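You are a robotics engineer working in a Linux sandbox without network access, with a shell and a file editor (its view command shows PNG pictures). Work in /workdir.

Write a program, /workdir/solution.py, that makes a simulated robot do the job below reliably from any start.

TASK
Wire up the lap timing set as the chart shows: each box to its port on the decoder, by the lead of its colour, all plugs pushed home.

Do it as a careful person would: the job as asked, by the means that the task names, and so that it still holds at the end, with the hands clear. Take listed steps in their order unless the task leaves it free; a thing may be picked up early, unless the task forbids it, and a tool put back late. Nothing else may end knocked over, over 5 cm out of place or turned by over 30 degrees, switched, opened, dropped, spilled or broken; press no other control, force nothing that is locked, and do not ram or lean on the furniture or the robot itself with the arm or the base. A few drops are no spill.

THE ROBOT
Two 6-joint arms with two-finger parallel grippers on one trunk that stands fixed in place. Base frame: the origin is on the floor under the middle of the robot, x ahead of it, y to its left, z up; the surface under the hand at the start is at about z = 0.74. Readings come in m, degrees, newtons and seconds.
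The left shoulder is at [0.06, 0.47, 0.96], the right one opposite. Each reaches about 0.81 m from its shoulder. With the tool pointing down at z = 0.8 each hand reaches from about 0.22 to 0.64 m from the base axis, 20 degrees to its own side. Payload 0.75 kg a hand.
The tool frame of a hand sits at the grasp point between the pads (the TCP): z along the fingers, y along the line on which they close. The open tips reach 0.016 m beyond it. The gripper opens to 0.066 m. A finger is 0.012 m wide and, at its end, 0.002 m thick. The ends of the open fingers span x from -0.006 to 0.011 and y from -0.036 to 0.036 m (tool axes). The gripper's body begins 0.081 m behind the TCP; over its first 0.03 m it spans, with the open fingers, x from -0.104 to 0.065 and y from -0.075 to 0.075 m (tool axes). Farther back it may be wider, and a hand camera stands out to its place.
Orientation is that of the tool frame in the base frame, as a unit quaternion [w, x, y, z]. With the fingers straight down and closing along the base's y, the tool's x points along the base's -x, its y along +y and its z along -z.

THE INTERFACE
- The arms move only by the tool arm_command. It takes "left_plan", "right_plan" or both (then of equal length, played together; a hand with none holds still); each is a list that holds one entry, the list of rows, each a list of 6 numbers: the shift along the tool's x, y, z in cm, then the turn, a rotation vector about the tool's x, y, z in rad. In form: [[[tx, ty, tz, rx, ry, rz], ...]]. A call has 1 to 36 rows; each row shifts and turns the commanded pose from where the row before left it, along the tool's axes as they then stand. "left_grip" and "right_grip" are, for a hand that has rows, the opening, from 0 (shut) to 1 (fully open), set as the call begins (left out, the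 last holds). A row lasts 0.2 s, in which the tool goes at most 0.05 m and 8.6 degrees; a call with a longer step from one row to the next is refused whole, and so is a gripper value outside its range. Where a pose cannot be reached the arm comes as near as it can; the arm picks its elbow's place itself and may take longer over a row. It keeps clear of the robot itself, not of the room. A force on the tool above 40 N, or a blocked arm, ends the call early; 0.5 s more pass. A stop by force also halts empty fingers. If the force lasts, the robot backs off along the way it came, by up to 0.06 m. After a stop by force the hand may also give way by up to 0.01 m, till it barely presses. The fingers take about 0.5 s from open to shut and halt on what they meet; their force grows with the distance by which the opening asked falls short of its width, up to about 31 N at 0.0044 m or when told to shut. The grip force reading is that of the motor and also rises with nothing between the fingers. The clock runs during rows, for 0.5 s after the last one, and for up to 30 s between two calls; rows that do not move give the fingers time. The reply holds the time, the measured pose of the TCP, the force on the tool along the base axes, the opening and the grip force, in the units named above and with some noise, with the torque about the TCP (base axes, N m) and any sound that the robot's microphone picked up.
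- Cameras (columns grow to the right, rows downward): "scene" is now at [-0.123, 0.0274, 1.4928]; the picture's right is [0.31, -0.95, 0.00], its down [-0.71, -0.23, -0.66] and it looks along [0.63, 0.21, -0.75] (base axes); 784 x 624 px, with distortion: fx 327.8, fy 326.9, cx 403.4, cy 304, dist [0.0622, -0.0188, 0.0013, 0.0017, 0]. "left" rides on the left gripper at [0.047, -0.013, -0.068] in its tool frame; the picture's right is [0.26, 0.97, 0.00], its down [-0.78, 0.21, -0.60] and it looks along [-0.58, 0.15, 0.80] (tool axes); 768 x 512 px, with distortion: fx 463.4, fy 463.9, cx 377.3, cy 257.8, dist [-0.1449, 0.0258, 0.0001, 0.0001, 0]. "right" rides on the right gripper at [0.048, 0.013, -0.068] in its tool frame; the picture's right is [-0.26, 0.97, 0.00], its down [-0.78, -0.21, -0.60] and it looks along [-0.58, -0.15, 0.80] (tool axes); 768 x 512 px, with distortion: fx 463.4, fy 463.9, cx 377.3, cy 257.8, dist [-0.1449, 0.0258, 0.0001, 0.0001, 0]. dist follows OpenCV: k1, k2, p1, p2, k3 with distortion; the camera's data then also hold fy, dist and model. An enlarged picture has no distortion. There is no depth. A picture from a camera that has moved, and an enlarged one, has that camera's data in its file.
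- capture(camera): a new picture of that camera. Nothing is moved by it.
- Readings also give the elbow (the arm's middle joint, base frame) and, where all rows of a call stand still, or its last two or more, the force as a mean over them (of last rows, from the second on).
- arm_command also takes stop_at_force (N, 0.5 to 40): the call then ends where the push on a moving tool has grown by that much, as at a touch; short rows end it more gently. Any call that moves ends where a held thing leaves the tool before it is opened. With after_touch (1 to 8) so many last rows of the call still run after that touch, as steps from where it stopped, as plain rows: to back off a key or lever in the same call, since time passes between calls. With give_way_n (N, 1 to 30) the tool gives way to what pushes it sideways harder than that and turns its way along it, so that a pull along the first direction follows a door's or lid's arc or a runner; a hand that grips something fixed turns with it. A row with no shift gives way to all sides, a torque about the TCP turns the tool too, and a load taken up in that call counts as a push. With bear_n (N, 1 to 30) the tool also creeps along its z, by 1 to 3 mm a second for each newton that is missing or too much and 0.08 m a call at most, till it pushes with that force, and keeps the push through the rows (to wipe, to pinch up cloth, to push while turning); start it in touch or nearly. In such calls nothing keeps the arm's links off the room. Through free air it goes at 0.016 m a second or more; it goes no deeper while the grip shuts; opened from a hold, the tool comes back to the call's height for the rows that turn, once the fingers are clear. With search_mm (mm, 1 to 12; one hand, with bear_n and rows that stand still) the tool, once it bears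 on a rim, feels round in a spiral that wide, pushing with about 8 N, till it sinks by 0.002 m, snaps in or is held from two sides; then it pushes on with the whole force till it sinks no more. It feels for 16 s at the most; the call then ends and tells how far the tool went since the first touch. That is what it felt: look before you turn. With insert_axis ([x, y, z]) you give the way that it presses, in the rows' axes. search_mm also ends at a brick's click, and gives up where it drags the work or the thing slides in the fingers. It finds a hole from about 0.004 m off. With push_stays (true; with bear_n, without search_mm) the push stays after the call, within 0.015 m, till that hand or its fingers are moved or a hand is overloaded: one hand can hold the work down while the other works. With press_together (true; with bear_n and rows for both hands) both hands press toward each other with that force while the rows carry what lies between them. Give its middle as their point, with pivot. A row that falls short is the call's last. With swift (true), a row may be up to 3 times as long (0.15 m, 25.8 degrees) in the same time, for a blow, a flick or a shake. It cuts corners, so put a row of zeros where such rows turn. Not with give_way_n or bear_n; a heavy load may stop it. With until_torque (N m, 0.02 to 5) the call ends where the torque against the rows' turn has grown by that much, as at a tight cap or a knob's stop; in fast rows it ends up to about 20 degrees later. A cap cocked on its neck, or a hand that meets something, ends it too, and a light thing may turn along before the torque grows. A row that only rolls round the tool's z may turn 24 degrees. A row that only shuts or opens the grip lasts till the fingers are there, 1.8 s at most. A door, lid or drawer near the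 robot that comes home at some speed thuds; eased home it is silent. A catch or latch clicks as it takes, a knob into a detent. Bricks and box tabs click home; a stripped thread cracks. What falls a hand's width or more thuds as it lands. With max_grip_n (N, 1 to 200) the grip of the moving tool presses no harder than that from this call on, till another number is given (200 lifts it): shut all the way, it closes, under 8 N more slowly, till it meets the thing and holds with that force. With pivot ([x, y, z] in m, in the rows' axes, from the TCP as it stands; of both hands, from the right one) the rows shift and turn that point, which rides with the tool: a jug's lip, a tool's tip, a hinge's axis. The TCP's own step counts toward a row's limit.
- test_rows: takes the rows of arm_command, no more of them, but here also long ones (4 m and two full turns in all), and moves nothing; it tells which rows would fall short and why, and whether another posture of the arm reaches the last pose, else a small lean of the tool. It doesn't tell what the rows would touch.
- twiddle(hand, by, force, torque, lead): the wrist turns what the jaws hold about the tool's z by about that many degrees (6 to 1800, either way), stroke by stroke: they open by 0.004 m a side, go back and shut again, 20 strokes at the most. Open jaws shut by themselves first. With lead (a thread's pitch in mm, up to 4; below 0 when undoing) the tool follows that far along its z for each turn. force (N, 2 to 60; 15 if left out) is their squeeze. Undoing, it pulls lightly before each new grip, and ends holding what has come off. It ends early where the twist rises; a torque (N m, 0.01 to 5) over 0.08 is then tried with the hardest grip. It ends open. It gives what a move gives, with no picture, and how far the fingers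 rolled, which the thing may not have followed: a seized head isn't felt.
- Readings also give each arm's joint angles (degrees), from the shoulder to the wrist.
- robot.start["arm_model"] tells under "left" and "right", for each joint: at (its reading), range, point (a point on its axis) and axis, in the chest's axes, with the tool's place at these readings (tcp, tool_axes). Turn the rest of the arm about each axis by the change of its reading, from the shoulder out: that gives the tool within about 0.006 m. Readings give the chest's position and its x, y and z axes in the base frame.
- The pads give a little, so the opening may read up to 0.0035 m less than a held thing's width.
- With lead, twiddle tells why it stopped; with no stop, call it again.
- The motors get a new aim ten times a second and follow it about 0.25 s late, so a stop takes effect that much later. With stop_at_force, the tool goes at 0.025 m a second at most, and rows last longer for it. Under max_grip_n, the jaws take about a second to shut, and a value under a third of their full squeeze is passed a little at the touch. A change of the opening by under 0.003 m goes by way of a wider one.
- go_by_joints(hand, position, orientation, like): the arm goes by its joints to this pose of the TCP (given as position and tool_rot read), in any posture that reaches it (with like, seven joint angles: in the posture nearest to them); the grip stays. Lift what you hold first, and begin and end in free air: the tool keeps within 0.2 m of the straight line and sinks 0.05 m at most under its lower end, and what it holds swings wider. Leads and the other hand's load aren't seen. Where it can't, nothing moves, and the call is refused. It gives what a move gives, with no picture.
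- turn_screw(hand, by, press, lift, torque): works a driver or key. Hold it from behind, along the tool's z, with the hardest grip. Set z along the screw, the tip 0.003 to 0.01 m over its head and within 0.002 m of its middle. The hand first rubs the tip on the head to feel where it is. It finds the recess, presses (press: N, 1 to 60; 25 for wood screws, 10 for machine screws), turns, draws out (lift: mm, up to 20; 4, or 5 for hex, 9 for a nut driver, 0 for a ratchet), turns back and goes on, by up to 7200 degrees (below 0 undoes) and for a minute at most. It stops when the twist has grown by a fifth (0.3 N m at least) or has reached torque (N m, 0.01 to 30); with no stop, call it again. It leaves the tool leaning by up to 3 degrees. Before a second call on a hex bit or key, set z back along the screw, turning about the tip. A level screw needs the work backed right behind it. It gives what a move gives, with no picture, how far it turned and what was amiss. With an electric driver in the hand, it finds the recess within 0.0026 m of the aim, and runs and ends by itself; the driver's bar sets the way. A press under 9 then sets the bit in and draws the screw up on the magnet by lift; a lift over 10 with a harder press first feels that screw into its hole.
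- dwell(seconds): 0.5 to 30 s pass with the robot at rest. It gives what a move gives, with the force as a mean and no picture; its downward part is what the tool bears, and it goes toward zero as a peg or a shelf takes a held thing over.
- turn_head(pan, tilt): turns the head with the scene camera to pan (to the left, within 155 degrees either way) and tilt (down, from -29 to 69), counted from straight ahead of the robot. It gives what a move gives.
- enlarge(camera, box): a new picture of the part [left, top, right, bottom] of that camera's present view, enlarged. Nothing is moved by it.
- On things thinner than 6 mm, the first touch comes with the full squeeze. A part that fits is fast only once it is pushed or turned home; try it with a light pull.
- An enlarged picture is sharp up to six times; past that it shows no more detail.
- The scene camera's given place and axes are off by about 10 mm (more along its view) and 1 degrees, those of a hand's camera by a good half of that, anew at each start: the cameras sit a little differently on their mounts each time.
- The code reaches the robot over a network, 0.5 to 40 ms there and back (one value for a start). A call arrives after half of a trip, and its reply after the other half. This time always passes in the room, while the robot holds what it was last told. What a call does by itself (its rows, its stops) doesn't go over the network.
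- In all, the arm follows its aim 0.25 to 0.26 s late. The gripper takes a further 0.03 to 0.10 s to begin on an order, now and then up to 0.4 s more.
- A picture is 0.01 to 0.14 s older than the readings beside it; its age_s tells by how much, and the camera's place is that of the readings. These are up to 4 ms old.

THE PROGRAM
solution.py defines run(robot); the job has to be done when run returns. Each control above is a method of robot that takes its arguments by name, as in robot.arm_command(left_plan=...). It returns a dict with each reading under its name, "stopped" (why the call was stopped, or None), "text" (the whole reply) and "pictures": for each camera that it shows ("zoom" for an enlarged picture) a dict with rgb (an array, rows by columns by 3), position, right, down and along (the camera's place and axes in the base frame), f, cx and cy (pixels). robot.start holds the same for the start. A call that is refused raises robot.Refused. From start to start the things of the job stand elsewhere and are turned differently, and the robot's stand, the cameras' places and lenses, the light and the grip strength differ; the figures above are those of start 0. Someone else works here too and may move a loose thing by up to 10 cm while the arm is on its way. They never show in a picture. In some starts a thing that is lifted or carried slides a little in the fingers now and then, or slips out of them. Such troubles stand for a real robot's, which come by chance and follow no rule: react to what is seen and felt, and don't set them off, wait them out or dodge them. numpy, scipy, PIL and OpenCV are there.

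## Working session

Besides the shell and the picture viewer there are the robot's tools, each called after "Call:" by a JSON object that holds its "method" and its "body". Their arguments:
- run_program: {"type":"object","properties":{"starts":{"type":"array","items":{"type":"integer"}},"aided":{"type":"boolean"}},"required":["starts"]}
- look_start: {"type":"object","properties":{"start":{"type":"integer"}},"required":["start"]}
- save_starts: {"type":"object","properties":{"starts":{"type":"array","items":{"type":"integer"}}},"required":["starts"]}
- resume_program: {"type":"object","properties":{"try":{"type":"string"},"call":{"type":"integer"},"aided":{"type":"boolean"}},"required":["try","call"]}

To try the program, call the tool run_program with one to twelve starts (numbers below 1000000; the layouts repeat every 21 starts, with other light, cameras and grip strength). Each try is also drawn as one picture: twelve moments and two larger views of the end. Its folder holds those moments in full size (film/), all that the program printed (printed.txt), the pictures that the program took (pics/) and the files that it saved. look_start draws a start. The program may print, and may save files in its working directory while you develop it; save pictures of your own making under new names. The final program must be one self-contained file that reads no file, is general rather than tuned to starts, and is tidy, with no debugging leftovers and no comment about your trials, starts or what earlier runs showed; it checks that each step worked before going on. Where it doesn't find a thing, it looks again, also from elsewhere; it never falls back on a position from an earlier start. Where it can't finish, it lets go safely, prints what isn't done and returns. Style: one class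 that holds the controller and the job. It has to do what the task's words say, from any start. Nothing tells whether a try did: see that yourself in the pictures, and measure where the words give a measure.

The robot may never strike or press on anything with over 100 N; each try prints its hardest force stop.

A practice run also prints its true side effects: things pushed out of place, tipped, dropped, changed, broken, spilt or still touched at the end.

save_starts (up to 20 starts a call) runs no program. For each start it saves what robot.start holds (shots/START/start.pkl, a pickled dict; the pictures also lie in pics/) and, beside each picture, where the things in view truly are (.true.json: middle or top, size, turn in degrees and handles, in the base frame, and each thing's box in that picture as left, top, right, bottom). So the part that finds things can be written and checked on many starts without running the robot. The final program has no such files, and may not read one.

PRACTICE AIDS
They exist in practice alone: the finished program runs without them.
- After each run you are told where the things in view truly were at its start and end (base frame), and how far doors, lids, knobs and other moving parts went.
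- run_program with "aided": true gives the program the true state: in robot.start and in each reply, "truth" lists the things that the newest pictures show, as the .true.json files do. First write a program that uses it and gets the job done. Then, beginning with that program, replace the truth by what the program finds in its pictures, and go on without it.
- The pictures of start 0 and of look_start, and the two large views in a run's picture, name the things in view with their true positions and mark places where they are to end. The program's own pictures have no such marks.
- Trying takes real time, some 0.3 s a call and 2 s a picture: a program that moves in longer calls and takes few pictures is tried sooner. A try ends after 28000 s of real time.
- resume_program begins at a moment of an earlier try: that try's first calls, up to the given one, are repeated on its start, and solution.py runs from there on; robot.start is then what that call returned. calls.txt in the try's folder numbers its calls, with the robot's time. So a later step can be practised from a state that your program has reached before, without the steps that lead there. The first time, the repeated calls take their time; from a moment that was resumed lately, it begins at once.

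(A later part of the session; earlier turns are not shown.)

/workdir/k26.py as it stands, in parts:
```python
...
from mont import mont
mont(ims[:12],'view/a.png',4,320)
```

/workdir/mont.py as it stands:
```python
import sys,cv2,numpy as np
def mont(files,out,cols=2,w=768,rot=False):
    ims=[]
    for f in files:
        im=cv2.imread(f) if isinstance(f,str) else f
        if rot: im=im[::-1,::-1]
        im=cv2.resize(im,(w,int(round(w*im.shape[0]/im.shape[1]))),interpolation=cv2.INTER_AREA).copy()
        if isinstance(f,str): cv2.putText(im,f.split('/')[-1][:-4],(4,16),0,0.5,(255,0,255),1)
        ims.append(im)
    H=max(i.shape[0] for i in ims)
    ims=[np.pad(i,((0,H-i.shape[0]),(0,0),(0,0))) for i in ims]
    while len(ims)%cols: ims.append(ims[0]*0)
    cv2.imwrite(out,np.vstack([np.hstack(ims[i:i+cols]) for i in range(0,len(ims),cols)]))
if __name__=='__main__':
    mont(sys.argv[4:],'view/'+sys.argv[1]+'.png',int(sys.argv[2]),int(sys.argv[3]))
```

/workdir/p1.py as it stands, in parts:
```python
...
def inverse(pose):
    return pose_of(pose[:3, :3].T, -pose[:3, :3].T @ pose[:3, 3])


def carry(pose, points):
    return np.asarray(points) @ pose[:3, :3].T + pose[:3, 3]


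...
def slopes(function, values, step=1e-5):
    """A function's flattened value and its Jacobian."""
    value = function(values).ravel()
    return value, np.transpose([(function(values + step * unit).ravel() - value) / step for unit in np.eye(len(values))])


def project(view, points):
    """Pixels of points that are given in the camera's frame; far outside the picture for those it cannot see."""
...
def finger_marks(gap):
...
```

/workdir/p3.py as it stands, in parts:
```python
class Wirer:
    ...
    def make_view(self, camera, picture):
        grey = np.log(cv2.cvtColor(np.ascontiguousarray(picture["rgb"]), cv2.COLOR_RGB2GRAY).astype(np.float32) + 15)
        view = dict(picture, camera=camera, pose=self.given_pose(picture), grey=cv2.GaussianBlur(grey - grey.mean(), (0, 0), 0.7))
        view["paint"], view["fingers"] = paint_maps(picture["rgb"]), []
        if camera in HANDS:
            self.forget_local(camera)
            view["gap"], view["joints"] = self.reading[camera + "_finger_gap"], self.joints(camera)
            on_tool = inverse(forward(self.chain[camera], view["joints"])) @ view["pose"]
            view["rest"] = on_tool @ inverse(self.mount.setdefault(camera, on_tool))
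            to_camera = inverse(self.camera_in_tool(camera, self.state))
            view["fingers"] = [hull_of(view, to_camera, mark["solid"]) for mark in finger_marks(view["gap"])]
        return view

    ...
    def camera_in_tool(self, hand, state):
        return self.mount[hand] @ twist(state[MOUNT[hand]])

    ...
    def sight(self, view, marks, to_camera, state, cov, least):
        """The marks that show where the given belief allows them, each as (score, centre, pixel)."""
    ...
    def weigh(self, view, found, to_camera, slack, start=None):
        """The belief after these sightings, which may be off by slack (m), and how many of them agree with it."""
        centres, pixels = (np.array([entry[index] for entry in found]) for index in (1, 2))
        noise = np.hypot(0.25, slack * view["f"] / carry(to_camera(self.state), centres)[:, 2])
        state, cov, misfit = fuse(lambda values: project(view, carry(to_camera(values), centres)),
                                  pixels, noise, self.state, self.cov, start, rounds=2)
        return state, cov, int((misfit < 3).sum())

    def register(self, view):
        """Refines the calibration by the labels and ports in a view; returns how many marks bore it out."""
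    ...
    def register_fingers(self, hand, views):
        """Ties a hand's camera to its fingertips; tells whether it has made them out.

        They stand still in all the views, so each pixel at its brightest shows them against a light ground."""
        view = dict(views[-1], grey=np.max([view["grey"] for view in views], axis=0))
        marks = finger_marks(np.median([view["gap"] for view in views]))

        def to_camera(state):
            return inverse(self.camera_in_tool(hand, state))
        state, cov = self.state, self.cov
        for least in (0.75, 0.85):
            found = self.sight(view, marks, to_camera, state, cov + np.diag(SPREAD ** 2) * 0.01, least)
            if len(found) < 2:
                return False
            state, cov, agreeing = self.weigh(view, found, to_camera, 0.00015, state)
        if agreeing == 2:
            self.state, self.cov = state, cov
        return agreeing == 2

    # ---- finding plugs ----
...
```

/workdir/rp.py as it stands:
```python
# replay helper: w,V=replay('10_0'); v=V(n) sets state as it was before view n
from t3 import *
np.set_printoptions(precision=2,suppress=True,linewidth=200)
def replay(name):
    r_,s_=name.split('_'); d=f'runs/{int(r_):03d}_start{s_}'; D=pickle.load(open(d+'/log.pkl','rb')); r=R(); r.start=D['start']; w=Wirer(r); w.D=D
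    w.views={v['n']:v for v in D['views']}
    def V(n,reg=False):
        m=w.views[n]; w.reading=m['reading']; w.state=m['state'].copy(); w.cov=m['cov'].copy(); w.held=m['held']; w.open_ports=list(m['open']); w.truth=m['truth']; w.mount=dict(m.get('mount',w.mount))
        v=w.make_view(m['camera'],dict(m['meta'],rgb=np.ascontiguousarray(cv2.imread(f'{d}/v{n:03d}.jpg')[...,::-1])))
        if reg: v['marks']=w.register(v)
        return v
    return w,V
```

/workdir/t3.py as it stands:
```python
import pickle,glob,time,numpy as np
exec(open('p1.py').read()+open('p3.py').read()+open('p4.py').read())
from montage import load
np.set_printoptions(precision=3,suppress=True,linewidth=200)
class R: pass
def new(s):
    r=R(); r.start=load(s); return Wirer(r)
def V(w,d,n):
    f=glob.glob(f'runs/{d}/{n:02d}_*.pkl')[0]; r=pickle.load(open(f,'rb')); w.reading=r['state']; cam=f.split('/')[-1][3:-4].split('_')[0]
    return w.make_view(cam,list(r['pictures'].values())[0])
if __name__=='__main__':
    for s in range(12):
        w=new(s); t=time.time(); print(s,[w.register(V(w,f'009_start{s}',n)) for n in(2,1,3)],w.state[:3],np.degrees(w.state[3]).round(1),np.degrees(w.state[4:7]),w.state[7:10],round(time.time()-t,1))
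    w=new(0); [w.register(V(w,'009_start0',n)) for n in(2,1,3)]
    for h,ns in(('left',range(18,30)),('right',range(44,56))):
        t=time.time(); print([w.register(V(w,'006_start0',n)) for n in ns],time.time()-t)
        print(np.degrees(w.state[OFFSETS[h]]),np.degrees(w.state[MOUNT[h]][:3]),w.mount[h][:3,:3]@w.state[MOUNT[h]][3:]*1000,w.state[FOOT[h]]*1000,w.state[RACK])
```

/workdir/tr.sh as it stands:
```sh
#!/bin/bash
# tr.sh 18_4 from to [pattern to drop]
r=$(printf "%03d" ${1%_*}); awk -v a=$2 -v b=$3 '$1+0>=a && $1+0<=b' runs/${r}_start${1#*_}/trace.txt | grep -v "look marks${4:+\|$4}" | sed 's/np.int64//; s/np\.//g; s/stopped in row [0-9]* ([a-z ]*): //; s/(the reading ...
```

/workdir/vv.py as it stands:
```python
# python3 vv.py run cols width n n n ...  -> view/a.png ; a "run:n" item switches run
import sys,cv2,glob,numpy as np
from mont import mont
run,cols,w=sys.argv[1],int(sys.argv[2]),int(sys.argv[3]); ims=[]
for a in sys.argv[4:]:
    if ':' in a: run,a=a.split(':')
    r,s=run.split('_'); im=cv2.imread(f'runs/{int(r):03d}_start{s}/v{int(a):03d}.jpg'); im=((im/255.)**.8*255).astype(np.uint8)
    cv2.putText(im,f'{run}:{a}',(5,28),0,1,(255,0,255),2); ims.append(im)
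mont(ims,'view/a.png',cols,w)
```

Call:
{"method": "run_program", "body": {"starts": [100,101,102,103,104,105,106,107,108,109,110,111], "aided": true}}

```text
start 100: the program ran to its end; ended at 978 s after 741 calls; force stops 2, the hardest at 40 N; side effects: none; picture: runs/027_start100/film.png
truly, at the start (base frame, m): yellow lead middle [0.269, 0.048, 0.746]; yellow plug middle [0.361, 0.137, 0.747], turned -61.0 degrees; yellow plug middle [0.389, 0.078, 0.747], turned -59.0 degrees; red lead middle [0.303, 0.37, 0.743]; red plug middle [0.419, 0.381, 0.747], turned -101.0 degrees; red plug middle [0.407, 0.318, 0.747], turned -101.0 degrees; blue lead middle [0.284, -0.065, 0.744]; blue plug middle [0.401, -0.073, 0.746], turned -112.0 degrees; blue plug middle [0.377, -0.133, 0.746], turned -111.0 degrees; green lead middle [0.309, -0.307, 0.743]; green plug middle [0.422, -0.345, 0.747], turned -124.0 degrees; green plug middle [0.386, -0.397, 0.747], turned -124.0 degrees; white lead middle [0.292, -0.001, 0.747]; white plug middle [0.407, 0.032, 0.747], turned -90.0 degrees; white plug middle [0.406, -0.031, 0.747], turned -91.0 degrees
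truly, at the end (base frame, m): yellow lead middle [0.385, 0.198, 0.784]; yellow plug middle [0.475, 0.37, 0.785], turned -89.0 degrees; yellow plug middle [0.475, 0.1, 0.785], turned -90.0 degrees; red lead middle [0.357, 0.161, 0.769]; red plug middle [0.465, 0.05, 0.785], turned -90.0 degrees; red plug middle [0.465, 0.235, 0.785], turned 91.0 degrees; blue lead middle [0.406, -0.044, 0.779]; blue plug middle [0.464, 0.0, 0.785], turned -91.0 degrees; blue plug middle [0.464, -0.213, 0.785], turned -95.0 degrees; green lead middle [0.397, -0.2, 0.777]; green plug middle [0.467, -0.318, 0.785], turned -90.0 degrees; green plug middle [0.467, -0.05, 0.785], turned -90.0 degrees; white lead middle [0.376, -0.24, 0.77]; white plug middle [0.467, -0.1, 0.785], turned -90.0 degrees; white plug middle [0.467, -0.402, 0.785], turned -91.0 degrees
50:bbS 69:gbS 88:bdS 107:wbR 139:bdS 158:wdR!+along+hook+across+hook+a_cable_hangs_on_plug 179:wdR!+along+hook+along+a_cable_hangs_on_plug 199:wdR!+hook+along+a_cable_hangs_on_plug 221:bdS 241:wdR 273:rbS 292:ybL 337:ydL+stop+miss+stop 412:bbR+nocatch 458:bdS+plug_lies_out_of_right_hand's_ 469:bdS+plug_lies_out_of_right_hand's_ SCOUT 508:TUGbd 524:bdL 559:rdL 591:rbL 624:gbR 655:gdR!+stop+held_thing_left_tool;_comm 673:gdR RESEAT 703:gaps[0.0 -0.5 0.0 -0.5 -0.8 0.0 0.0 0.3 1.5 0.0 -0.2]+miss | calls 741 cpu 118 t 978.4

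start 101: the program ran to its end; ended at 568 s after 441 calls; force stops 0; side effects: none; picture: runs/027_start101/film.png
truly, at the start (base frame, m): yellow lead middle [0.31, 0.124, 0.743]; yellow plug middle [0.406, 0.206, 0.747], turned -65.0 degrees; yellow plug middle [0.434, 0.148, 0.747], turned -65.0 degrees; red lead middle [0.307, 0.38, 0.743]; red plug middle [0.423, 0.373, 0.747], turned -109.0 degrees; red plug middle [0.402, 0.313, 0.747], turned -109.0 degrees; blue lead middle [0.272, -0.206, 0.743]; blue plug middle [0.337, -0.112, 0.746], turned -52.0 degrees; blue plug middle [0.378, -0.16, 0.746], turned -52.0 degrees; green lead middle [0.331, -0.327, 0.744]; green plug middle [0.45, -0.286, 0.747], turned -80.0 degrees; green plug middle [0.436, -0.328, 0.747], turned -74.0 degrees; white lead middle [0.271, 0.053, 0.744]; white plug middle [0.385, 0.087, 0.747], turned -89.0 degrees; white plug middle [0.386, 0.023, 0.747], turned -89.0 degrees
truly, at the end (base frame, m): yellow lead middle [0.366, 0.225, 0.759]; yellow plug middle [0.475, 0.37, 0.785], turned -90.0 degrees; yellow plug middle [0.475, 0.1, 0.785], turned -90.0 degrees; red lead middle [0.364, 0.159, 0.759]; red plug middle [0.465, 0.235, 0.785], turned -90.0 degrees; red plug middle [0.464, 0.05, 0.785], turned -89.0 degrees; blue lead middle [0.361, -0.104, 0.758]; blue plug middle [0.464, 0.0, 0.785], turned -89.0 degrees; blue plug middle [0.464, -0.215, 0.786], turned -91.0 degrees; green lead middle [0.372, -0.193, 0.757]; green plug middle [0.467, -0.05, 0.785], turned -90.0 degrees; green plug middle [0.467, -0.318, 0.785], turned -90.0 degrees; white lead middle [0.372, -0.248, 0.762]; white plug middle [0.467, -0.1, 0.785], turned -90.0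 degrees; white plug middle [0.467, -0.402, 0.785], turned -91.0 degrees
50:bbS 69:wbR 101:wdR 135:bdR 168:bbR 200:ybS 219:rdL 249:rbL 278:ydL 320:ybL 355:gbR 385:gdR 417:gaps[0.0 -0.2 0.7 0.3 0.0 0.0 0.3 0.0 0.0 -0.2] | calls 441 cpu 63 t 568.0

start 102: the program ran to its end; ended at 628 s after 494 calls; force stops 0; side effects: none; picture: runs/027_start102/film.png
truly, at the start (base frame, m): yellow lead middle [0.274, 0.069, 0.742]; yellow plug middle [0.385, 0.13, 0.747], turned -76.0 degrees; yellow plug middle [0.4, 0.068, 0.747], turned -76.0 degrees; red lead middle [0.343, 0.289, 0.743]; red plug middle [0.455, 0.32, 0.747], turned -91.0 degrees; red plug middle [0.455, 0.256, 0.747], turned -91.0 degrees; blue lead middle [0.288, -0.192, 0.743]; blue plug middle [0.399, -0.158, 0.746], turned -89.0 degrees; blue plug middle [0.4, -0.222, 0.746], turned -89.0 degrees; green lead middle [0.343, -0.338, 0.743]; green plug middle [0.461, -0.346, 0.747], turned -110.0 degrees; green plug middle [0.439, -0.406, 0.747], turned -110.0 degrees; white lead middle [0.355, -0.028, 0.743]; white plug middle [0.476, 0.003, 0.747], turned -109.0 degrees; white plug middle [0.455, -0.058, 0.747], turned -109.0 degrees
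truly, at the end (base frame, m): yellow lead middle [0.417, 0.185, 0.76]; yellow plug middle [0.525, 0.32, 0.785], turned -90.0 degrees; yellow plug middle [0.525, 0.05, 0.785], turned -90.0 degrees; red lead middle [0.439, 0.116, 0.77]; red plug middle [0.515, 0.0, 0.785], turned -91.0 degrees; red plug middle [0.515, 0.184, 0.786], turned -88.0 degrees; blue lead middle [0.411, -0.157, 0.758]; blue plug middle [0.514, -0.05, 0.785], turned -89.0 degrees; blue plug middle [0.514, -0.265, 0.785], turned -91.0 degrees; green lead middle [0.418, -0.235, 0.758]; green plug middle [0.517, -0.1, 0.785], turned -90.0 degrees; green plug middle [0.517, -0.368, 0.785], turned -90.0 degrees; white lead middle [0.423, -0.304, 0.762]; white plug middle [0.517, -0.15, 0.785], turned -89.0 degrees; white plug middle [0.517, -0.452, 0.785], turned -90.0 degrees
52:bdS 74:bbS 93:gbS 112:wbR 141:bdS 163:wdR 197:bbR 225:bdR 254:rbS 273:ydL 317:ybL 349:rdL 378:rbL 406:gdR 440:gbR 470:gaps[-0.2 -0.5 -0.2 0.3 0.0 -0.2 0.3 -0.2 -0.8 0.0] | calls 494 cpu 82 t 628.4

start 103: the program ran to its end; ended at 705 s after 552 calls; force stops 2, the hardest at 47 N; side effects: none; picture: runs/027_start103/film.png
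truly, at the start (base frame, m): yellow lead middle [0.297, 0.111, 0.744]; yellow plug middle [0.405, 0.176, 0.747], turned -73.0 degrees; yellow plug middle [0.424, 0.115, 0.747], turned -74.0 degrees; red lead middle [0.317, 0.294, 0.743]; red plug middle [0.433, 0.285, 0.747], turned -110.0 degrees; red plug middle [0.41, 0.226, 0.747], turned -110.0 degrees; blue lead middle [0.264, -0.228, 0.743]; blue plug middle [0.347, -0.148, 0.746], turned -60.0 degrees; blue plug middle [0.378, -0.203, 0.746], turned -68.0 degrees; green lead middle [0.283, -0.369, 0.743]; green plug middle [0.393, -0.322, 0.747], turned -84.0 degrees; green plug middle [0.399, -0.388, 0.747], turned -86.0 degrees; white lead middle [0.284, -0.015, 0.743]; white plug middle [0.395, 0.026, 0.747], turned -86.0 degrees; white plug middle [0.4, -0.038, 0.747], turned -86.0 degrees
truly, at the end (base frame, m): yellow lead middle [0.365, 0.228, 0.76]; yellow plug middle [0.475, 0.37, 0.785], turned -90.0 degrees; yellow plug middle [0.475, 0.1, 0.785], turned -90.0 degrees; red lead middle [0.368, 0.169, 0.759]; red plug middle [0.465, 0.235, 0.785], turned -90.0 degrees; red plug middle [0.464, 0.05, 0.786], turned -90.0 degrees; blue lead middle [0.361, -0.11, 0.758]; blue plug middle [0.464, 0.0, 0.785], turned -89.0 degrees; blue plug middle [0.464, -0.215, 0.785], turned -90.0 degrees; green lead middle [0.369, -0.188, 0.757]; green plug middle [0.467, -0.05, 0.785], turned -90.0 degrees; green plug middle [0.467, -0.318, 0.785], turned -90.0 degrees; white lead middle [0.373, -0.25, 0.761]; white plug middle [0.467, -0.1, 0.785], turned -89.0 degrees; white plug middle [0.467, -0.402, 0.785], turned -91.0 degrees
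50:bdS 69:gbS 91:bbS 110:wbR 139:wdR!+stop+stop+plug_has_slipped_out_of_finger SCOUT 209:TUGwd 221:bdS 241:wdR 271:bbR 301:bdR 336:ydL 373:ybL 410:rdL 439:rbL 467:gdR 503:gbR 528:gaps[0.0 -0.8 0.5 -0.2 -0.8 0.0 -0.2 -0.5 0.3 -0.2] | calls 552 cpu 94 t 705.0

start 104: the program ran to its end; ended at 597 s after 468 calls; force stops 0; side effects: none; picture: runs/027_start104/film.png
truly, at the start (base frame, m): yellow lead middle [0.278, 0.153, 0.744]; yellow plug middle [0.398, 0.208, 0.747], turned -75.0 degrees; yellow plug middle [0.402, 0.137, 0.747], turned -84.0 degrees; red lead middle [0.287, 0.264, 0.743]; red plug middle [0.397, 0.304, 0.747], turned -88.0 degrees; red plug middle [0.398, 0.235, 0.747], turned -81.0 degrees; blue lead middle [0.301, -0.114, 0.743]; blue plug middle [0.414, -0.08, 0.746], turned -91.0 degrees; blue plug middle [0.413, -0.144, 0.746], turned -92.0 degrees; green lead middle [0.261, -0.345, 0.743]; green plug middle [0.379, -0.347, 0.747], turned -106.0 degrees; green plug middle [0.361, -0.408, 0.747], turned -106.0 degrees; white lead middle [0.304, 0.035, 0.744]; white plug middle [0.41, 0.082, 0.747], turned -85.0 degrees; white plug middle [0.424, 0.018, 0.747], turned -82.0 degrees
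truly, at the end (base frame, m): yellow lead middle [0.366, 0.228, 0.76]; yellow plug middle [0.475, 0.37, 0.785], turned -90.0 degrees; yellow plug middle [0.475, 0.1, 0.785], turned -90.0 degrees; red lead middle [0.368, 0.172, 0.759]; red plug middle [0.465, 0.235, 0.786], turned -90.0 degrees; red plug middle [0.465, 0.051, 0.785], turned -91.0 degrees; blue lead middle [0.361, -0.112, 0.757]; blue plug middle [0.464, -0.001, 0.786], turned -89.0 degrees; blue plug middle [0.464, -0.215, 0.785], turned -90.0 degrees; green lead middle [0.369, -0.186, 0.757]; green plug middle [0.467, -0.05, 0.785], turned -90.0 degrees; green plug middle [0.467, -0.318, 0.785], turned -91.0 degrees; white lead middle [0.373, -0.248, 0.76]; white plug middle [0.467, -0.1, 0.785], turned -89.0 degrees; white plug middle [0.467, -0.402, 0.785], turned -91.0 degrees
50:gdS 69:bdS 89:gbS 108:wbR 140:bdS+plug_lies_out_of_right_hand's_ 153:wdR 186:bbR 214:bdR 249:ydL 291:ybL 325:rdL 357:rbL 384:gdR 418:gbR 444:gaps[0.3 -0.2 0.0 0.0 0.0 -0.2 -0.5 0.0 -0.2 -0.2] | calls 468 cpu 72 t 596.8

start 105: the program ran to its end; ended at 681 s after 544 calls; force stops 0; side effects: none; picture: runs/027_start105/film.png
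truly, at the start (base frame, m): yellow lead middle [0.354, 0.204, 0.743]; yellow plug middle [0.48, 0.197, 0.747], turned -108.0 degrees; yellow plug middle [0.46, 0.136, 0.747], turned -108.0 degrees; red lead middle [0.273, 0.373, 0.742]; red plug middle [0.376, 0.428, 0.747], turned -78.0 degrees; red plug middle [0.389, 0.366, 0.747], turned -78.0 degrees; blue lead middle [0.282, -0.127, 0.743]; blue plug middle [0.383, -0.069, 0.746], turned -76.0 degrees; blue plug middle [0.399, -0.131, 0.746], turned -77.0 degrees; green lead middle [0.342, -0.228, 0.743]; green plug middle [0.449, -0.177, 0.747], turned -79.0 degrees; green plug middle [0.46, -0.239, 0.747], turned -80.0 degrees; white lead middle [0.344, 0.011, 0.743]; white plug middle [0.444, 0.075, 0.747], turned -73.0 degrees; white plug middle [0.462, 0.014, 0.747], turned -73.0 degrees
truly, at the end (base frame, m): yellow lead middle [0.417, 0.283, 0.761]; yellow plug middle [0.525, 0.42, 0.785], turned -90.0 degrees; yellow plug middle [0.525, 0.15, 0.785], turned -90.0 degrees; red lead middle [0.407, 0.193, 0.759]; red plug middle [0.515, 0.285, 0.785], turned -90.0 degrees; red plug middle [0.515, 0.1, 0.785], turned -89.0 degrees; blue lead middle [0.411, -0.056, 0.758]; blue plug middle [0.514, 0.05, 0.786], turned -90.0 degrees; blue plug middle [0.514, -0.165, 0.785], turned -90.0 degrees; green lead middle [0.42, -0.139, 0.76]; green plug middle [0.517, 0.0, 0.785], turned -90.0 degrees; green plug middle [0.517, -0.268, 0.785], turned -90.0 degrees; white lead middle [0.422, -0.198, 0.762]; white plug middle [0.517, -0.05, 0.785], turned -89.0 degrees; white plug middle [0.517, -0.352, 0.785], turned -91.0 degrees
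52:bbS 72:bdS 91:wbR 122:bdS 141:wdR!+nocatch+nocatch+nocatch+nocatch+nocatch+miss+plug_does_not_go_into_its_port 226:wdR 261:gbR 290:gdR 321:bbR 351:bdL 385:rdL 415:rbL 445:ydL 487:ybL 520:gaps[-0.2 -0.2 0.0 0.0 0.0 0.3 0.0 -0.5 0.3 -0.2] | calls 544 cpu 78 t 680.9

start 106: the program ran to its end; ended at 617 s after 486 calls; force stops 1, the hardest at 40 N; side effects: none; picture: runs/027_start106/film.png
truly, at the start (base frame, m): yellow lead middle [0.338, 0.115, 0.743]; yellow plug middle [0.434, 0.197, 0.747], turned -64.0 degrees; yellow plug middle [0.462, 0.139, 0.747], turned -64.0 degrees; red lead middle [0.341, 0.308, 0.743]; red plug middle [0.439, 0.372, 0.747], turned -73.0 degrees; red plug middle [0.457, 0.311, 0.747], turned -73.0 degrees; blue lead middle [0.347, -0.282, 0.743]; blue plug middle [0.448, -0.236, 0.746], turned -72.0 degrees; blue plug middle [0.467, -0.297, 0.746], turned -72.0 degrees; green lead middle [0.254, -0.375, 0.74]; green plug middle [0.37, -0.359, 0.747], turned -97.0 degrees; green plug middle [0.363, -0.42, 0.747], turned -97.0 degrees; white lead middle [0.342, -0.128, 0.743]; white plug middle [0.449, -0.078, 0.747], turned -81.0 degrees; white plug middle [0.46, -0.141, 0.747], turned -81.0 degrees
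truly, at the end (base frame, m): yellow lead middle [0.415, 0.176, 0.76]; yellow plug middle [0.525, 0.32, 0.785], turned -89.0 degrees; yellow plug middle [0.525, 0.05, 0.785], turned -90.0 degrees; red lead middle [0.413, 0.109, 0.762]; red plug middle [0.515, 0.184, 0.785], turned -89.0 degrees; red plug middle [0.514, 0.001, 0.785], turned -92.0 degrees; blue lead middle [0.411, -0.15, 0.757]; blue plug middle [0.514, -0.051, 0.786], turned -86.0 degrees; blue plug middle [0.514, -0.265, 0.785], turned -91.0 degrees; green lead middle [0.418, -0.233, 0.758]; green plug middle [0.517, -0.1, 0.785], turned -90.0 degrees; green plug middle [0.517, -0.368, 0.785], turned -90.0 degrees; white lead middle [0.424, -0.299, 0.758]; white plug middle [0.517, -0.15, 0.785], turned -89.0 degrees; white plug middle [0.517, -0.452, 0.785], turned -91.0 degrees
54:gdS 73:ybS 92:rdL 122:rbL 148:gbS 167:wbR+stop+miss 214:wdR 245:bdR 284:bbR 313:ydL 360:ybL 397:gdR 435:gbR 462:gaps[-0.2 0.0 0.0 0.3 0.0 -0.5 0.0 0.3 0.3 0.3] | calls 486 cpu 74 t 616.6

start 107: the program ran to its end; ended at 675 s after 535 calls; force stops 2, the hardest at 40 N; side effects: none; picture: runs/027_start107/film.png
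truly, at the start (base frame, m): yellow lead middle [0.265, 0.171, 0.742]; yellow plug middle [0.377, 0.229, 0.747], turned -77.0 degrees; yellow plug middle [0.391, 0.167, 0.747], turned -77.0 degrees; red lead middle [0.356, 0.44, 0.743]; red plug middle [0.47, 0.418, 0.747], turned -117.0 degrees; red plug middle [0.441, 0.361, 0.747], turned -117.0 degrees; blue lead middle [0.354, -0.2, 0.743]; blue plug middle [0.432, -0.114, 0.746], turned -59.0 degrees; blue plug middle [0.466, -0.169, 0.746], turned -59.0 degrees; green lead middle [0.302, -0.362, 0.743]; green plug middle [0.395, -0.288, 0.747], turned -67.0 degrees; green plug middle [0.42, -0.347, 0.747], turned -67.0 degrees; white lead middle [0.348, 0.02, 0.743]; white plug middle [0.451, 0.077, 0.747], turned -77.0 degrees; white plug middle [0.466, 0.015, 0.747], turned -77.0 degrees
truly, at the end (base frame, m): yellow lead middle [0.418, 0.279, 0.759]; yellow plug middle [0.525, 0.42, 0.785], turned -90.0 degrees; yellow plug middle [0.525, 0.15, 0.785], turned -90.0 degrees; red lead middle [0.409, 0.204, 0.759]; red plug middle [0.515, 0.1, 0.785], turned 90.0 degrees; red plug middle [0.515, 0.285, 0.785], turned 91.0 degrees; blue lead middle [0.411, -0.06, 0.758]; blue plug middle [0.514, 0.049, 0.786], turned -89.0 degrees; blue plug middle [0.514, -0.165, 0.785], turned -91.0 degrees; green lead middle [0.418, -0.133, 0.758]; green plug middle [0.517, -0.001, 0.785], turned -89.0 degrees; green plug middle [0.517, -0.268, 0.785], turned -90.0 degrees; white lead middle [0.423, -0.2, 0.761]; white plug middle [0.516, -0.05, 0.785], turned -89.0 degrees; white plug middle [0.517, -0.352, 0.785], turned -91.0 degrees
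52:gbS 73:gdS 92:bdS 113:wbR 143:bdS 162:wdR+stop+stop+miss 226:bbR 258:bdL 289:rbS 308:ydL 351:ybL 389:rdL 419:rbL 447:gdR 482:gbR 511:gaps[-0.2 -0.8 0.3 -0.2 0.0 0.0 -0.2 -0.5 0.7 0.0] | calls 535 cpu 79 t 675.3

start 108: the program ran to its end; ended at 661 s after 517 calls; force stops 1, the hardest at 40 N; side effects: none; picture: runs/027_start108/film.png
truly, at the start (base frame, m): yellow lead middle [0.27, 0.228, 0.743]; yellow plug middle [0.389, 0.271, 0.747], turned -85.0 degrees; yellow plug middle [0.395, 0.207, 0.747], turned -85.0 degrees; red lead middle [0.318, 0.409, 0.743]; red plug middle [0.431, 0.382, 0.747], turned -120.0 degrees; red plug middle [0.4, 0.327, 0.747], turned -120.0 degrees; blue lead middle [0.288, -0.056, 0.743]; blue plug middle [0.399, -0.088, 0.747], turned -122.0 degrees; blue plug middle [0.366, -0.141, 0.746], turned -120.0 degrees; green lead middle [0.309, -0.32, 0.743]; green plug middle [0.427, -0.307, 0.747], turned -99.0 degrees; green plug middle [0.416, -0.37, 0.747], turned -99.0 degrees; white lead middle [0.295, -0.029, 0.744]; white plug middle [0.384, 0.054, 0.747], turned -60.0 degrees; white plug middle [0.41, -0.004, 0.747], turned -67.0 degrees
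truly, at the end (base frame, m): yellow lead middle [0.367, 0.283, 0.759]; yellow plug middle [0.475, 0.42, 0.785], turned -90.0 degrees; yellow plug middle [0.474, 0.15, 0.785], turned -90.0 degrees; red lead middle [0.358, 0.196, 0.757]; red plug middle [0.465, 0.285, 0.785], turned -89.0 degrees; red plug middle [0.465, 0.1, 0.786], turned -89.0 degrees; blue lead middle [0.362, -0.05, 0.756]; blue plug middle [0.464, 0.05, 0.785], turned -90.0 degrees; blue plug middle [0.464, -0.165, 0.784], turned -90.0 degrees; green lead middle [0.396, -0.148, 0.768]; green plug middle [0.467, -0.268, 0.785], turned -90.0 degrees; green plug middle [0.467, 0.0, 0.785], turned -90.0 degrees; white lead middle [0.374, -0.204, 0.759]; white plug middle [0.467, -0.05, 0.785], turned -89.0 degrees; white plug middle [0.466, -0.352, 0.785], turned -91.0 degrees
54:bbS 74:gbS 93:bdS 115:wbR 151:wdR+stop 188:bbR 220:bdL 249:ydL 291:ybL 330:rdL 363:rbL 394:gdR 433:gbR RESEAT RESEAT 464:gaps[0.0 -0.2 0.7 -0.2 -0.5 0.5 0.0 2.0 0.3 0.5 1.0 0.3]+miss+miss | calls 517 cpu 69 t 661.1

start 109: the program ran to its end; ended at 1198 s after 907 calls; force stops 0; side effects: none; picture: runs/027_start109/film.png
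truly, at the start (base frame, m): yellow lead middle [0.283, 0.255, 0.743]; yellow plug middle [0.408, 0.235, 0.747], turned -115.0 degrees; yellow plug middle [0.382, 0.176, 0.747], turned -114.0 degrees; red lead middle [0.305, 0.374, 0.744]; red plug middle [0.422, 0.377, 0.747], turned -104.0 degrees; red plug middle [0.405, 0.314, 0.747], turned -105.0 degrees; blue lead middle [0.276, -0.072, 0.742]; blue plug middle [0.386, -0.035, 0.746], turned -87.0 degrees; blue plug middle [0.389, -0.099, 0.746], turned -87.0 degrees; green lead middle [0.291, -0.332, 0.743]; green plug middle [0.389, -0.266, 0.747], turned -72.0 degrees; green plug middle [0.409, -0.327, 0.747], turned -72.0 degrees; white lead middle [0.324, 0.122, 0.743]; white plug middle [0.446, 0.105, 0.747], turned -121.0 degrees; white plug middle [0.413, 0.051, 0.747], turned -121.0 degrees
truly, at the end (base frame, m): yellow lead middle [0.417, 0.284, 0.761]; yellow plug middle [0.525, 0.42, 0.785], turned -90.0 degrees; yellow plug middle [0.525, 0.15, 0.785], turned -90.0 degrees; red lead middle [0.408, 0.192, 0.76]; red plug middle [0.515, 0.285, 0.785], turned -90.0 degrees; red plug middle [0.515, 0.1, 0.785], turned -89.0 degrees; blue lead middle [0.41, -0.057, 0.757]; blue plug middle [0.514, 0.049, 0.785], turned -89.0 degrees; blue plug middle [0.514, -0.164, 0.784], turned -92.0 degrees; green lead middle [0.377, -0.173, 0.754]; green plug middle [0.429, -0.001, 0.748], turned -51.0 degrees; green plug middle [0.517, -0.268, 0.785], turned -90.0 degrees; white lead middle [0.396, -0.253, 0.752]; white plug middle [0.494, -0.125, 0.749], turned -79.0 degrees; white plug middle [0.517, -0.352, 0.785], turned -90.0 degrees
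Traceback (most recent call last):
  File "/workdir/dev.py", line 122, in go
    try: (what or Dev.run)(s)
         ~~~~~~~~~~~~~~~~~^^^
  File "core", line 1558, in run
  File "core", line 1545, in wire
  File "/workdir/dev.py", line 114, in work
    if s.robot.n>s.limit: raise RuntimeError('too many calls')
                          ^^^^^^^^^^^^^^^^^^^^^^^^^^^^^^^^^^^^
RuntimeError: too many calls

52:bbS+stop+held_thing_left_tool;_comm 69:gbS 88:gdS 107:bbS 127:wbR 160:wdR!+hook+a_cable_hangs_on_plug 182:wdR!+hook+a_cable_hangs_on_plug 203:wdR!+hook+a_cable_hangs_on_plug 224:wdR!+hook+a_cable_hangs_on_plug 247:wdR!+hook+a_cable_hangs_on_plug 268:wdR!+hook+a_cable_hangs_on_plug 290:wdR!+hook+a_cable_hangs_on_plug 313:wdR!+hook+a_cable_hangs_on_plug 334:wdR!+hook+a_cable_hangs_on_plug 356:wdR!+hook+a_cable_hangs_on_plug 377:wdR!+hook+a_cable_hangs_on_plug 398:wdR!+hook+a_cable_hangs_on_plug 419:wdR!+hook+a_cable_hangs_on_plug 440:wdR!+hook+a_cable_hangs_on_plug 461:wdR!+hook+a_cable_hangs_on_plug 482:wdR!+hook+a_cable_hangs_on_plug 503:wdR!+hook+a_cable_hangs_on_plug 524:wdR!+hook+a_cable_hangs_on_plug 546:wdR!+hook+a_cable_hangs_on_plug 567:wdR!+plug_is_not_where_it_was_seen 576:bdL 607:bbR 639:rbS 658:rdS 677:ydL 716:ybL 755:rdL 785:rbL 813:gdR!+hook+a_cable_hangs_on_plug 834:gbR 867:gdR!+hook+a_cable_hangs_on_plug 888:gdR!+hook+a_cable_hangs_on_plug | calls 907 cpu 160 t 1198.0

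start 110: the program ran to its end; ended at 96 s after 69 calls; force stops 0; side effects: none; picture: runs/027_start110/film.png
truly, at the start (base frame, m): yellow lead middle [0.32, 0.056, 0.743]; yellow plug middle [0.423, 0.129, 0.747], turned -70.0 degrees; yellow plug middle [0.444, 0.073, 0.747], turned -65.0 degrees; red lead middle [0.337, 0.223, 0.743]; red plug middle [0.446, 0.264, 0.747], turned -85.0 degrees; red plug middle [0.451, 0.2, 0.747], turned -85.0 degrees; blue lead middle [0.319, -0.168, 0.743]; blue plug middle [0.431, -0.2, 0.746], turned -122.0 degrees; blue plug middle [0.397, -0.254, 0.746], turned -122.0 degrees; green lead middle [0.258, -0.436, 0.741]; green plug middle [0.345, -0.355, 0.747], turned -63.0 degrees; green plug middle [0.374, -0.411, 0.747], turned -63.0 degrees; white lead middle [0.32, 0.0, 0.745]; white plug middle [0.438, 0.019, 0.747], turned -92.0 degrees; white plug middle [0.43, -0.041, 0.747], turned -97.0 degrees
truly, at the end (base frame, m): yellow lead middle [0.32, 0.056, 0.743]; yellow plug middle [0.423, 0.129, 0.747], turned -70.0 degrees; yellow plug middle [0.444, 0.073, 0.747], turned -65.0 degrees; red lead middle [0.337, 0.223, 0.743]; red plug middle [0.446, 0.264, 0.747], turned -85.0 degrees; red plug middle [0.451, 0.2, 0.747], turned -85.0 degrees; blue lead middle [0.319, -0.168, 0.743]; blue plug middle [0.431, -0.2, 0.746], turned -122.0 degrees; blue plug middle [0.397, -0.254, 0.746], turned -122.0 degrees; green lead middle [0.258, -0.436, 0.741]; green plug middle [0.345, -0.355, 0.747], turned -63.0 degrees; green plug middle [0.374, -0.411, 0.747], turned -63.0 degrees; white lead middle [0.32, 0.0, 0.745]; white plug middle [0.438, 0.019, 0.747], turned -92.0 degrees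; white plug middle [0.43, -0.041, 0.747], turned -97.0 degrees
Stopping: the right camera does not make out the labels or the fingertips
Not done: the yellow lead is not plugged home in the decoder.
Not done: the yellow lead is not plugged home in the box.
Not done: the red lead is not plugged home in the decoder.
Not done: the red lead is not plugged home in the box.
Not done: the blue lead is not plugged home in the decoder.
Not done: the blue lead is not plugged home in the box.
Not done: the green lead is not plugged home in the decoder.
Not done: the green lead is not plugged home in the box.
Not done: the white lead is not plugged home in the decoder.
Not done: the white lead is not plugged home in the box.
 | calls 69 cpu 13 t 96.0

start 111: the program ran to its end; ended at 640 s after 494 calls; force stops 0; side effects: none; picture: runs/027_start111/film.png
truly, at the start (base frame, m): yellow lead middle [0.313, 0.174, 0.744]; yellow plug middle [0.427, 0.225, 0.747], turned -79.0 degrees; yellow plug middle [0.442, 0.166, 0.747], turned -84.0 degrees; red lead middle [0.314, 0.389, 0.743]; red plug middle [0.43, 0.384, 0.747], turned -108.0 degrees; red plug middle [0.41, 0.324, 0.747], turned -108.0 degrees; blue lead middle [0.347, -0.046, 0.743]; blue plug middle [0.461, -0.027, 0.746], turned -96.0 degrees; blue plug middle [0.454, -0.09, 0.746], turned -96.0 degrees; green lead middle [0.356, -0.253, 0.743]; green plug middle [0.453, -0.185, 0.747], turned -70.0 degrees; green plug middle [0.475, -0.245, 0.747], turned -70.0 degrees; white lead middle [0.336, 0.136, 0.743]; white plug middle [0.455, 0.103, 0.747], turned -121.0 degrees; white plug middle [0.406, 0.044, 0.747], turned -122.0 degrees
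truly, at the end (base frame, m): yellow lead middle [0.418, 0.283, 0.759]; yellow plug middle [0.525, 0.42, 0.785], turned -90.0 degrees; yellow plug middle [0.525, 0.15, 0.785], turned -90.0 degrees; red lead middle [0.407, 0.193, 0.761]; red plug middle [0.515, 0.285, 0.785], turned -89.0 degrees; red plug middle [0.515, 0.1, 0.785], turned -90.0 degrees; blue lead middle [0.411, -0.064, 0.757]; blue plug middle [0.514, 0.049, 0.785], turned -88.0 degrees; blue plug middle [0.514, -0.165, 0.785], turned -90.0 degrees; green lead middle [0.42, -0.139, 0.759]; green plug middle [0.517, 0.0, 0.785], turned -90.0 degrees; green plug middle [0.517, -0.268, 0.785], turned -90.0 degrees; white lead middle [0.422, -0.194, 0.762]; white plug middle [0.517, -0.05, 0.785], turned -90.0 degrees; white plug middle [0.517, -0.352, 0.785], turned -91.0 degrees
52:bdS 74:wbR!+plug_does_not_sit_well_in_fing 96:bbS 115:wbR 144:bdS+along 166:wdR 199:gbR 231:gdR 261:bbR 293:bdL 321:ydS 340:rdL 371:rbL 398:ydL 435:ybL 470:gaps[0.0 0.0 0.3 0.3 -0.2 0.3 -0.2 -0.5 0.0 -0.2] | calls 494 cpu 79 t 639.9
```

```bash
cd /workdir; grep -E "FINGERS|marks" runs/027_start110/trace.txt | tr '\n' ' '; echo; ./tr.sh 27_109 160 182 'drive'; grep -h FINGERS runs/027_*/trace.txt | head -30
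```

```text
13   look marks 19 15   look marks 18 17   look marks 0 19   look marks 16 21   look marks 11 23   look marks 23 25   look marks 21 27   look marks 14 29 FINGERS left True [-0.2  2.3 -5.9 -1.7  1.2  0.8] 31   look marks 19 33   look marks 27 35   look marks 11 37   look marks 31 39   look marks 20 41   look marks 14 43   look marks 23 45   look marks 19 47   look marks 14 49 FINGERS right False [0. 0. 0. 0. 0. 0.] 51   look marks 22 53   look marks 25 55   look marks 10 57   look marks 30 59   look marks 21 61   look marks 14 63   look marks 23 65   look marks 20 67   look marks 14 69 FINGERS right False [0. 0. 0. 0. 0. 0.] 
160 SURVEY [36, 11, 14] r(424,378,-8|1.5) r(406,315,-12|1.4) y(399,239,-19|1.4) y(374,180,-19|1.4) w(389,-3,84|1.3) b(391,-36,12|1.2) b(454,-129,0|1.4
160 SURVEY [36, 11, 14] r(424,378,-8|1.5) r(406,315,-12|1.4) y(399,239,-19|1.4) y(374,180,-19|1.4) w(389,-3,84|1.3) b(391,-36,12|1.2) b(454,-129,0|1.4
160 ORDER wbyrg gd:0.2
160 JOB ('white', 'decoder') right [389. -3.7] 84
162 spot [387.1 -5.6 747.5] yaw 81 pitch -15 TRUTH err [ 2.4 0.4 -2. ] yaw 91 tilt 79
164 spot [386.8 -5.6 747.7] yaw 81 pitch -11 TRUTH err [ 2.2 0.3 -1.7] yaw 91 tilt 79
168 grip 0.0 0.0126
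170 held True [-0. -0.1] [1.5 0. 0. ] tilt 40 pitch -11 gap 0.0126 TRUTH err [ 2.5 2.6 -2.5] yaw 91 tilt 79
172 held True [18. 27.] [-0. -0.5] [ 0.2 -0.3 -0. ] tilt 40 pitch 0 gap 0.0126 TRUTH err [ 1.8 2.1 -3. ] yaw 0 tilt 91
172 PRINT white lead, decoder end: a cable hangs on the plug
172 SPOT [471.1 -92.9] 0
176 grip 0.027 0.0274
182 SURVEY [36, 11, 14] r(424,378,-8|1.5) r(406,315,-12|1.4) y(399,239,-19|1.4) y(374,180,-19|1.4) b(391,-37,8|1.4) w(476,-94,24|1.4) b(453,-129,0|1.4
182 SURVEY [36, 11, 14] r(424,378,-8|1.5) r(406,315,-12|1.4) y(399,239,-19|1.4) y(374,180,-19|1.4) b(391,-37,8|1.4) w(476,-94,24|1.4) b(453,-129,0|1.4
182 ORDER wbyrg gd:0.2
182 JOB ('white', 'decoder') right [476. -94.7] 24
29 FINGERS left True [  1.8   6.4 -13.5  -2.3  -0.9   0.2]
47 FINGERS right True [-0.3 -4.2  6.1 -0.1 -0.1  0.3]
29 FINGERS left True [ 1.2  3.2 -2.8 -1.   0.3 -1.7]
47 FINGERS right True [ 1.1 -3.9  9.   1.4 -1.1  0.3]
29 FINGERS left True [ 0.1  3.1 -8.7 -1.5  0.9  1.7]
49 FINGERS right True [-0.5 -2.2  1.5 -1.3  0.7  1.2]
29 FINGERS left True [ 0.2  4.4 -4.9 -0.4  0.5 -0.7]
47 FINGERS right True [-1.1 -4.2  8.4  1.4  1.3  2.4]
29 FINGERS left True [ 0.2  2.6  0.3  0.8  0.3 -1.6]
47 FINGERS right True [-0.2 -4.   8.2  1.5  0.7  1.3]
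31 FINGERS left True [ 0.1  4.1 -3.9  0.6  0.3 -0.6]
49 FINGERS right True [-0.1 -6.7  9.3  0.9  1.1  0.4]
31 FINGERS left True [-0.5  0.   0.2 -0.4  0.7  0.1]
51 FINGERS right True [-0.1 -4.   5.4  0.2  0.5  0.6]
31 FINGERS left True [  0.5   7.9 -13.2  -2.3   1.2   0.9]
49 FINGERS right True [-1.4 -4.3  8.2 -0.1  0.3  2.1]
31 FINGERS left True [  0.4   7.5 -10.4  -1.   -0.2  -0.8]
51 FINGERS right True [ 0.6 -3.   5.5  0.5 -0.3  0.5]
31 FINGERS left True [ 0.3  1.5 -1.9 -0.5  0.8  0. ]
49 FINGERS right True [-0.4 -6.8  8.6  0.   0.4  0. ]
29 FINGERS left True [-0.2  2.3 -5.9 -1.7  1.2  0.8]
49 FINGERS right False [0. 0. 0. 0. 0. 0.]
69 FINGERS right False [0. 0. 0. 0. 0. 0.]
31 FINGERS left True [ 0.2  4.3 -4.8  0.3 -0.  -0.8]
49 FINGERS right True [-0.1 -4.9  7.8  1.1  0.8  0.6]
```

```bash
cd /workdir && cat > k28.py <<'E'
import sys
from rp import *
from mont import mont
ims=[]
for name in sys.argv[1:]:
    w,V=replay(name)
    for hand in HANDS:
        ns=[n for n,m in sorted(w.views.items()) if m['camera']==hand and abs(m['reading'][hand+'_finger_gap']-0.0297)<0.002 and n<52][:9]
        vs=[V(n) for n in ns]; w.register(vs[-1])
        view = dict(vs[-1], grey=np.max([v["grey"] for v in vs], axis=0)); marks=finger_marks(np.median([v['gap'] for v in vs]))
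        tc=lambda st: inverse(w.camera_in_tool(hand,st))
        f=w.sight(view,marks,tc,w.state,w.cov+np.diag(SPREAD**2)*0.01,0.0)
        g=w.sight(view,marks,tc,w.state,w.cov+np.diag(SPREAD**2)*0.5,0.0)
        _,J=slopes(lambda v: project(view,carry(tc(v),np.array([m['centre'] for m in marks]))),w.state)
        print(name,hand[0],'sd',np.sqrt(np.diag(J@w.cov@J.T)),*['%.2f %s'%(e[0],np.round(e[2]-project(view,carry(tc(w.state),e[1])),1)) for e in f],'|',*['%.2f %s'%(e[0],np.round(e[2]-project(view,carry(tc(w.state),e[1])),1)) for e in g], w.weigh(view,g,tc,0.00015)[2])
E
python3 k28.py 27_110 27_100 27_101 27_102 27_103 27_104 27_105 27_106 27_107 27_108 27_109 27_111; python3 vv.py 27_109 2 768 170 172 194 825
```

```text
27_110 l sd [6.9  5.54 7.64 5.04] 0.98 [ 7.9 -9.2] 0.98 [ 8.1 -6.4] | 0.98 [ 7.9 -9.2] 0.98 [ 8.1 -6.4] 2
27_110 r sd [3.7  3.04 3.53 3.36] 0.99 [ 7.9 -2.2] 0.97 [10.2 -8.7] | 0.99 [ 7.9 -2.2] 0.97 [10.2 -8.7] 1
27_100 l sd [6.13 4.   6.62 3.77] 0.99 [8.9 3.9] 0.98 [7.9 7.5] | 0.99 [8.9 3.9] 0.98 [7.9 7.5] 2
27_100 r sd [7.14 4.56 6.71 4.89] 0.98 [1.7 1.5] 0.99 [ 1.9 -0.7] | 0.98 [1.7 1.5] 0.99 [ 1.9 -0.7] 2
27_101 l sd [6.53 4.44 7.04 4.13] 0.99 [5.2 1.3] 0.97 [1.  0.6] | 0.99 [5.2 1.3] 0.97 [1.  0.6] 2
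27_101 r sd [6.59 4.1  6.18 4.35] 0.98 [-5.2  7. ] 0.99 [-5.3  5.2] | 0.98 [-5.2  7. ] 0.99 [-5.3  5.2] 2
27_102 l sd [6.64 4.95 7.37 4.56] 0.99 [ 6.1 -8.9] 0.98 [ 8.  -5.2] | 0.99 [ 6.1 -8.9] 0.98 [ 8.  -5.2] 2
27_102 r sd [3.68 3.08 3.62 3.39] 0.98 [ 6.3 -4.1] 0.98 [ 8.6 -6. ] | 0.98 [ 6.3 -4.1] 0.98 [ 8.6 -6. ] 2
27_103 l sd [5.89 3.99 6.16 3.76] 0.94 [ 1.3 -2.5] 0.98 [-0.9 -0.8] | 0.94 [ 1.3 -2.5] 0.98 [-0.9 -0.8] 2
27_103 r sd [7.29 4.48 6.87 4.79] 0.98 [-7.9 -7. ] 0.98 [ -5.3 -12.6] | 0.98 [-7.9 -7. ] 0.98 [ -5.3 -12.6] 2
27_104 l sd [7.24 4.93 7.93 4.61] 0.98 [-3.9  0.3] 0.97 [-7.2 -1. ] | 0.98 [-3.9  0.3] 0.97 [-7.2 -1. ] 2
27_104 r sd [6.89 4.4  6.42 4.7 ] 0.97 [-6.3 -2.9] 0.98 [-5.1 -7.2] | 0.97 [-6.3 -2.9] 0.98 [-5.1 -7.2] 2
27_105 l sd [3.29 2.86 3.32 2.62] 0.99 [-3.5 -1.6] 0.97 [-5.1 -0.4] | 0.99 [-3.5 -1.6] 0.97 [-5.1 -0.4] 2
27_105 r sd [6.41 4.08 5.98 4.32] 0.98 [-1.8 -4. ] 0.99 [-2.2 -7.1] | 0.98 [-1.8 -4. ] 0.99 [-2.2 -7.1] 2
27_106 l sd [4.05 3.88 4.13 3.56] 0.96 [ 1.9 -4.1] 0.98 [ 1.7 -3.9] | 0.96 [ 1.9 -4.1] 0.98 [ 1.7 -3.9] 2
27_106 r sd [3.31 2.58 3.29 2.79] 0.98 [ 0.9 -1.8] 0.99 [ 1.4 -4.2] | 0.98 [ 0.9 -1.8] 0.99 [ 1.4 -4.2] 2
27_107 l sd [4.15 4.09 4.14 3.59] 0.99 [ 9.1 -9.1] 0.99 [ 8.3 -4.2] | 0.99 [ 9.1 -9.1] 0.99 [ 8.3 -4.2] 2
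27_107 r sd [6.98 4.38 6.42 4.6 ] 0.98 [ 0.4 -2.9] 0.99 [ 3.9 -7.6] | 0.98 [ 0.4 -2.9] 0.99 [ 3.9 -7.6] 2
27_108 l sd [3.65 3.21 3.73 2.91] 0.96 [2.6 0.9] 0.98 [-0.   3.4] | 0.96 [2.6 0.9] 0.98 [-0.   3.4] 2
27_108 r sd [3.82 3.45 3.79 3.72] 0.97 [-1.6  2.1] 0.99 [-1.   0.5] | 0.97 [-1.6  2.1] 0.99 [-1.   0.5] 2
27_109 l sd [3.91 3.4  3.84 3.05] 0.98 [ 2.4 -4.7] 0.98 [ 1.6 -4. ] | 0.98 [ 2.4 -4.7] 0.98 [ 1.6 -4. ] 2
27_109 r sd [6.89 3.95 6.39 4.14] 0.98 [ 2.8 -1. ] 0.99 [ 2.1 -4.4] | 0.98 [ 2.8 -1. ] 0.99 [ 2.1 -4.4] 2
27_111 l sd [4.16 3.55 4.1  3.19] 0.97 [-2.2 -0.2] 0.97 [-4.3  1.4] | 0.97 [-2.2 -0.2] 0.97 [-4.3  1.4] 2
27_111 r sd [6.69 4.15 6.22 4.41] 0.98 [-3.2 -3.3] 0.99 [-3.7 -6.5] | 0.98 [-3.2 -3.3] 0.99 [-3.7 -6.5] 2[ WARN:0@0.041] global loadsave.cpp:275 findDecoder imread_('runs/027_start109/v194.jpg'): can't open/read file: check file path/integrity
Traceback (most recent call last):
  File "/workdir/vv.py", line 7, in <module>
    r,s=run.split('_'); im=cv2.imread(f'runs/{int(r):03d}_start{s}/v{int(a):03d}.jpg'); im=((im/255.)**.8*255).astype(np.uint8)
                                                                                             ~~^~~~~
TypeError: unsupported operand type(s) for /: 'NoneType' and 'float'
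```

```bash
cd /workdir && python3 - <<'E'
s=open('p3.py').read()
s=s.replace('''            state, cov, agreeing = self.weigh(view, found, to_camera, 0.00015, state)
        if agreeing == 2:
            self.state, self.cov = state, cov
        return agreeing == 2
''','''            state, cov, _ = self.weigh(view, found, to_camera, 0.0003, state)
        self.state, self.cov = state, cov
        return True
''')
open('p3.py','w').write(s)
E
grep -E "^(19[0-9]|8[12][0-9]) +held" runs/027_start109/trace.txt; cat > k29.py <<'E'
import sys
from rp import *
from mont import mont
ims=[]
for a in sys.argv[1:]:
    name,n=a.split(':'); w,V=replay(name); v=V(int(n)); h=v['camera']
    p=project(v,carry(inverse(w.camera_in_tool(h,w.state))@w.held,(0.015,0,0))).astype(int)
    im=v['rgb'][...,::-1][max(p[1]-110,0):max(p[1]-110,0)+220,p[0]-110:p[0]+110]; ims.append(np.ascontiguousarray(im))
mont(ims,'view/a.png',3,500)
E
python3 k29.py 27_109:172 27_109:193 27_109:825
```

```text
191   held True  [-0.   0.4] [0.3 0.1 0. ] tilt 40 pitch -0 gap 0.0126 TRUTH err [ 1.7  2.2 -2.6] yaw 27 tilt 90
193   held False [-9. 27.] [0. 0.] [0. 0. 0.] tilt 40 pitch -0 gap 0.0126 TRUTH err [ 1.7  1.8 -2.2] yaw 0 tilt 90
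822   held True  [-0.   0.2] [ 1.1 -0.   0. ] tilt 40 pitch 0 gap 0.0126 TRUTH err [ 2.2  2.1 -2.9] yaw 4 tilt 90
824   held True [18. 27.] [0. 0.] [0. 0. 0.] tilt 40 pitch -0 gap 0.0126 TRUTH err [ 1.5  1.9 -2.6] yaw 0 tilt 90Traceback (most recent call last):
  File "/workdir/k29.py", line 6, in <module>
    name,n=a.split(':'); w,V=replay(name); v=V(int(n)); h=v['camera']
                                             ~^^^^^^^^
  File "/workdir/rp.py", line 8, in V
    m=w.views[n]; w.reading=m['reading']; w.state=m['state'].copy(); w.cov=m['cov'].copy(); w.held=m['held']; w.open_ports=list(m['open']); w.truth=m['truth']; w.mount=dict(m.get('mount',w.mount))
      ~~~~~~~^^^
KeyError: 825
```

```bash
cd /workdir && python3 k29.py 27_109:172 27_109:193 27_109:824
```

```text
(no output)
```

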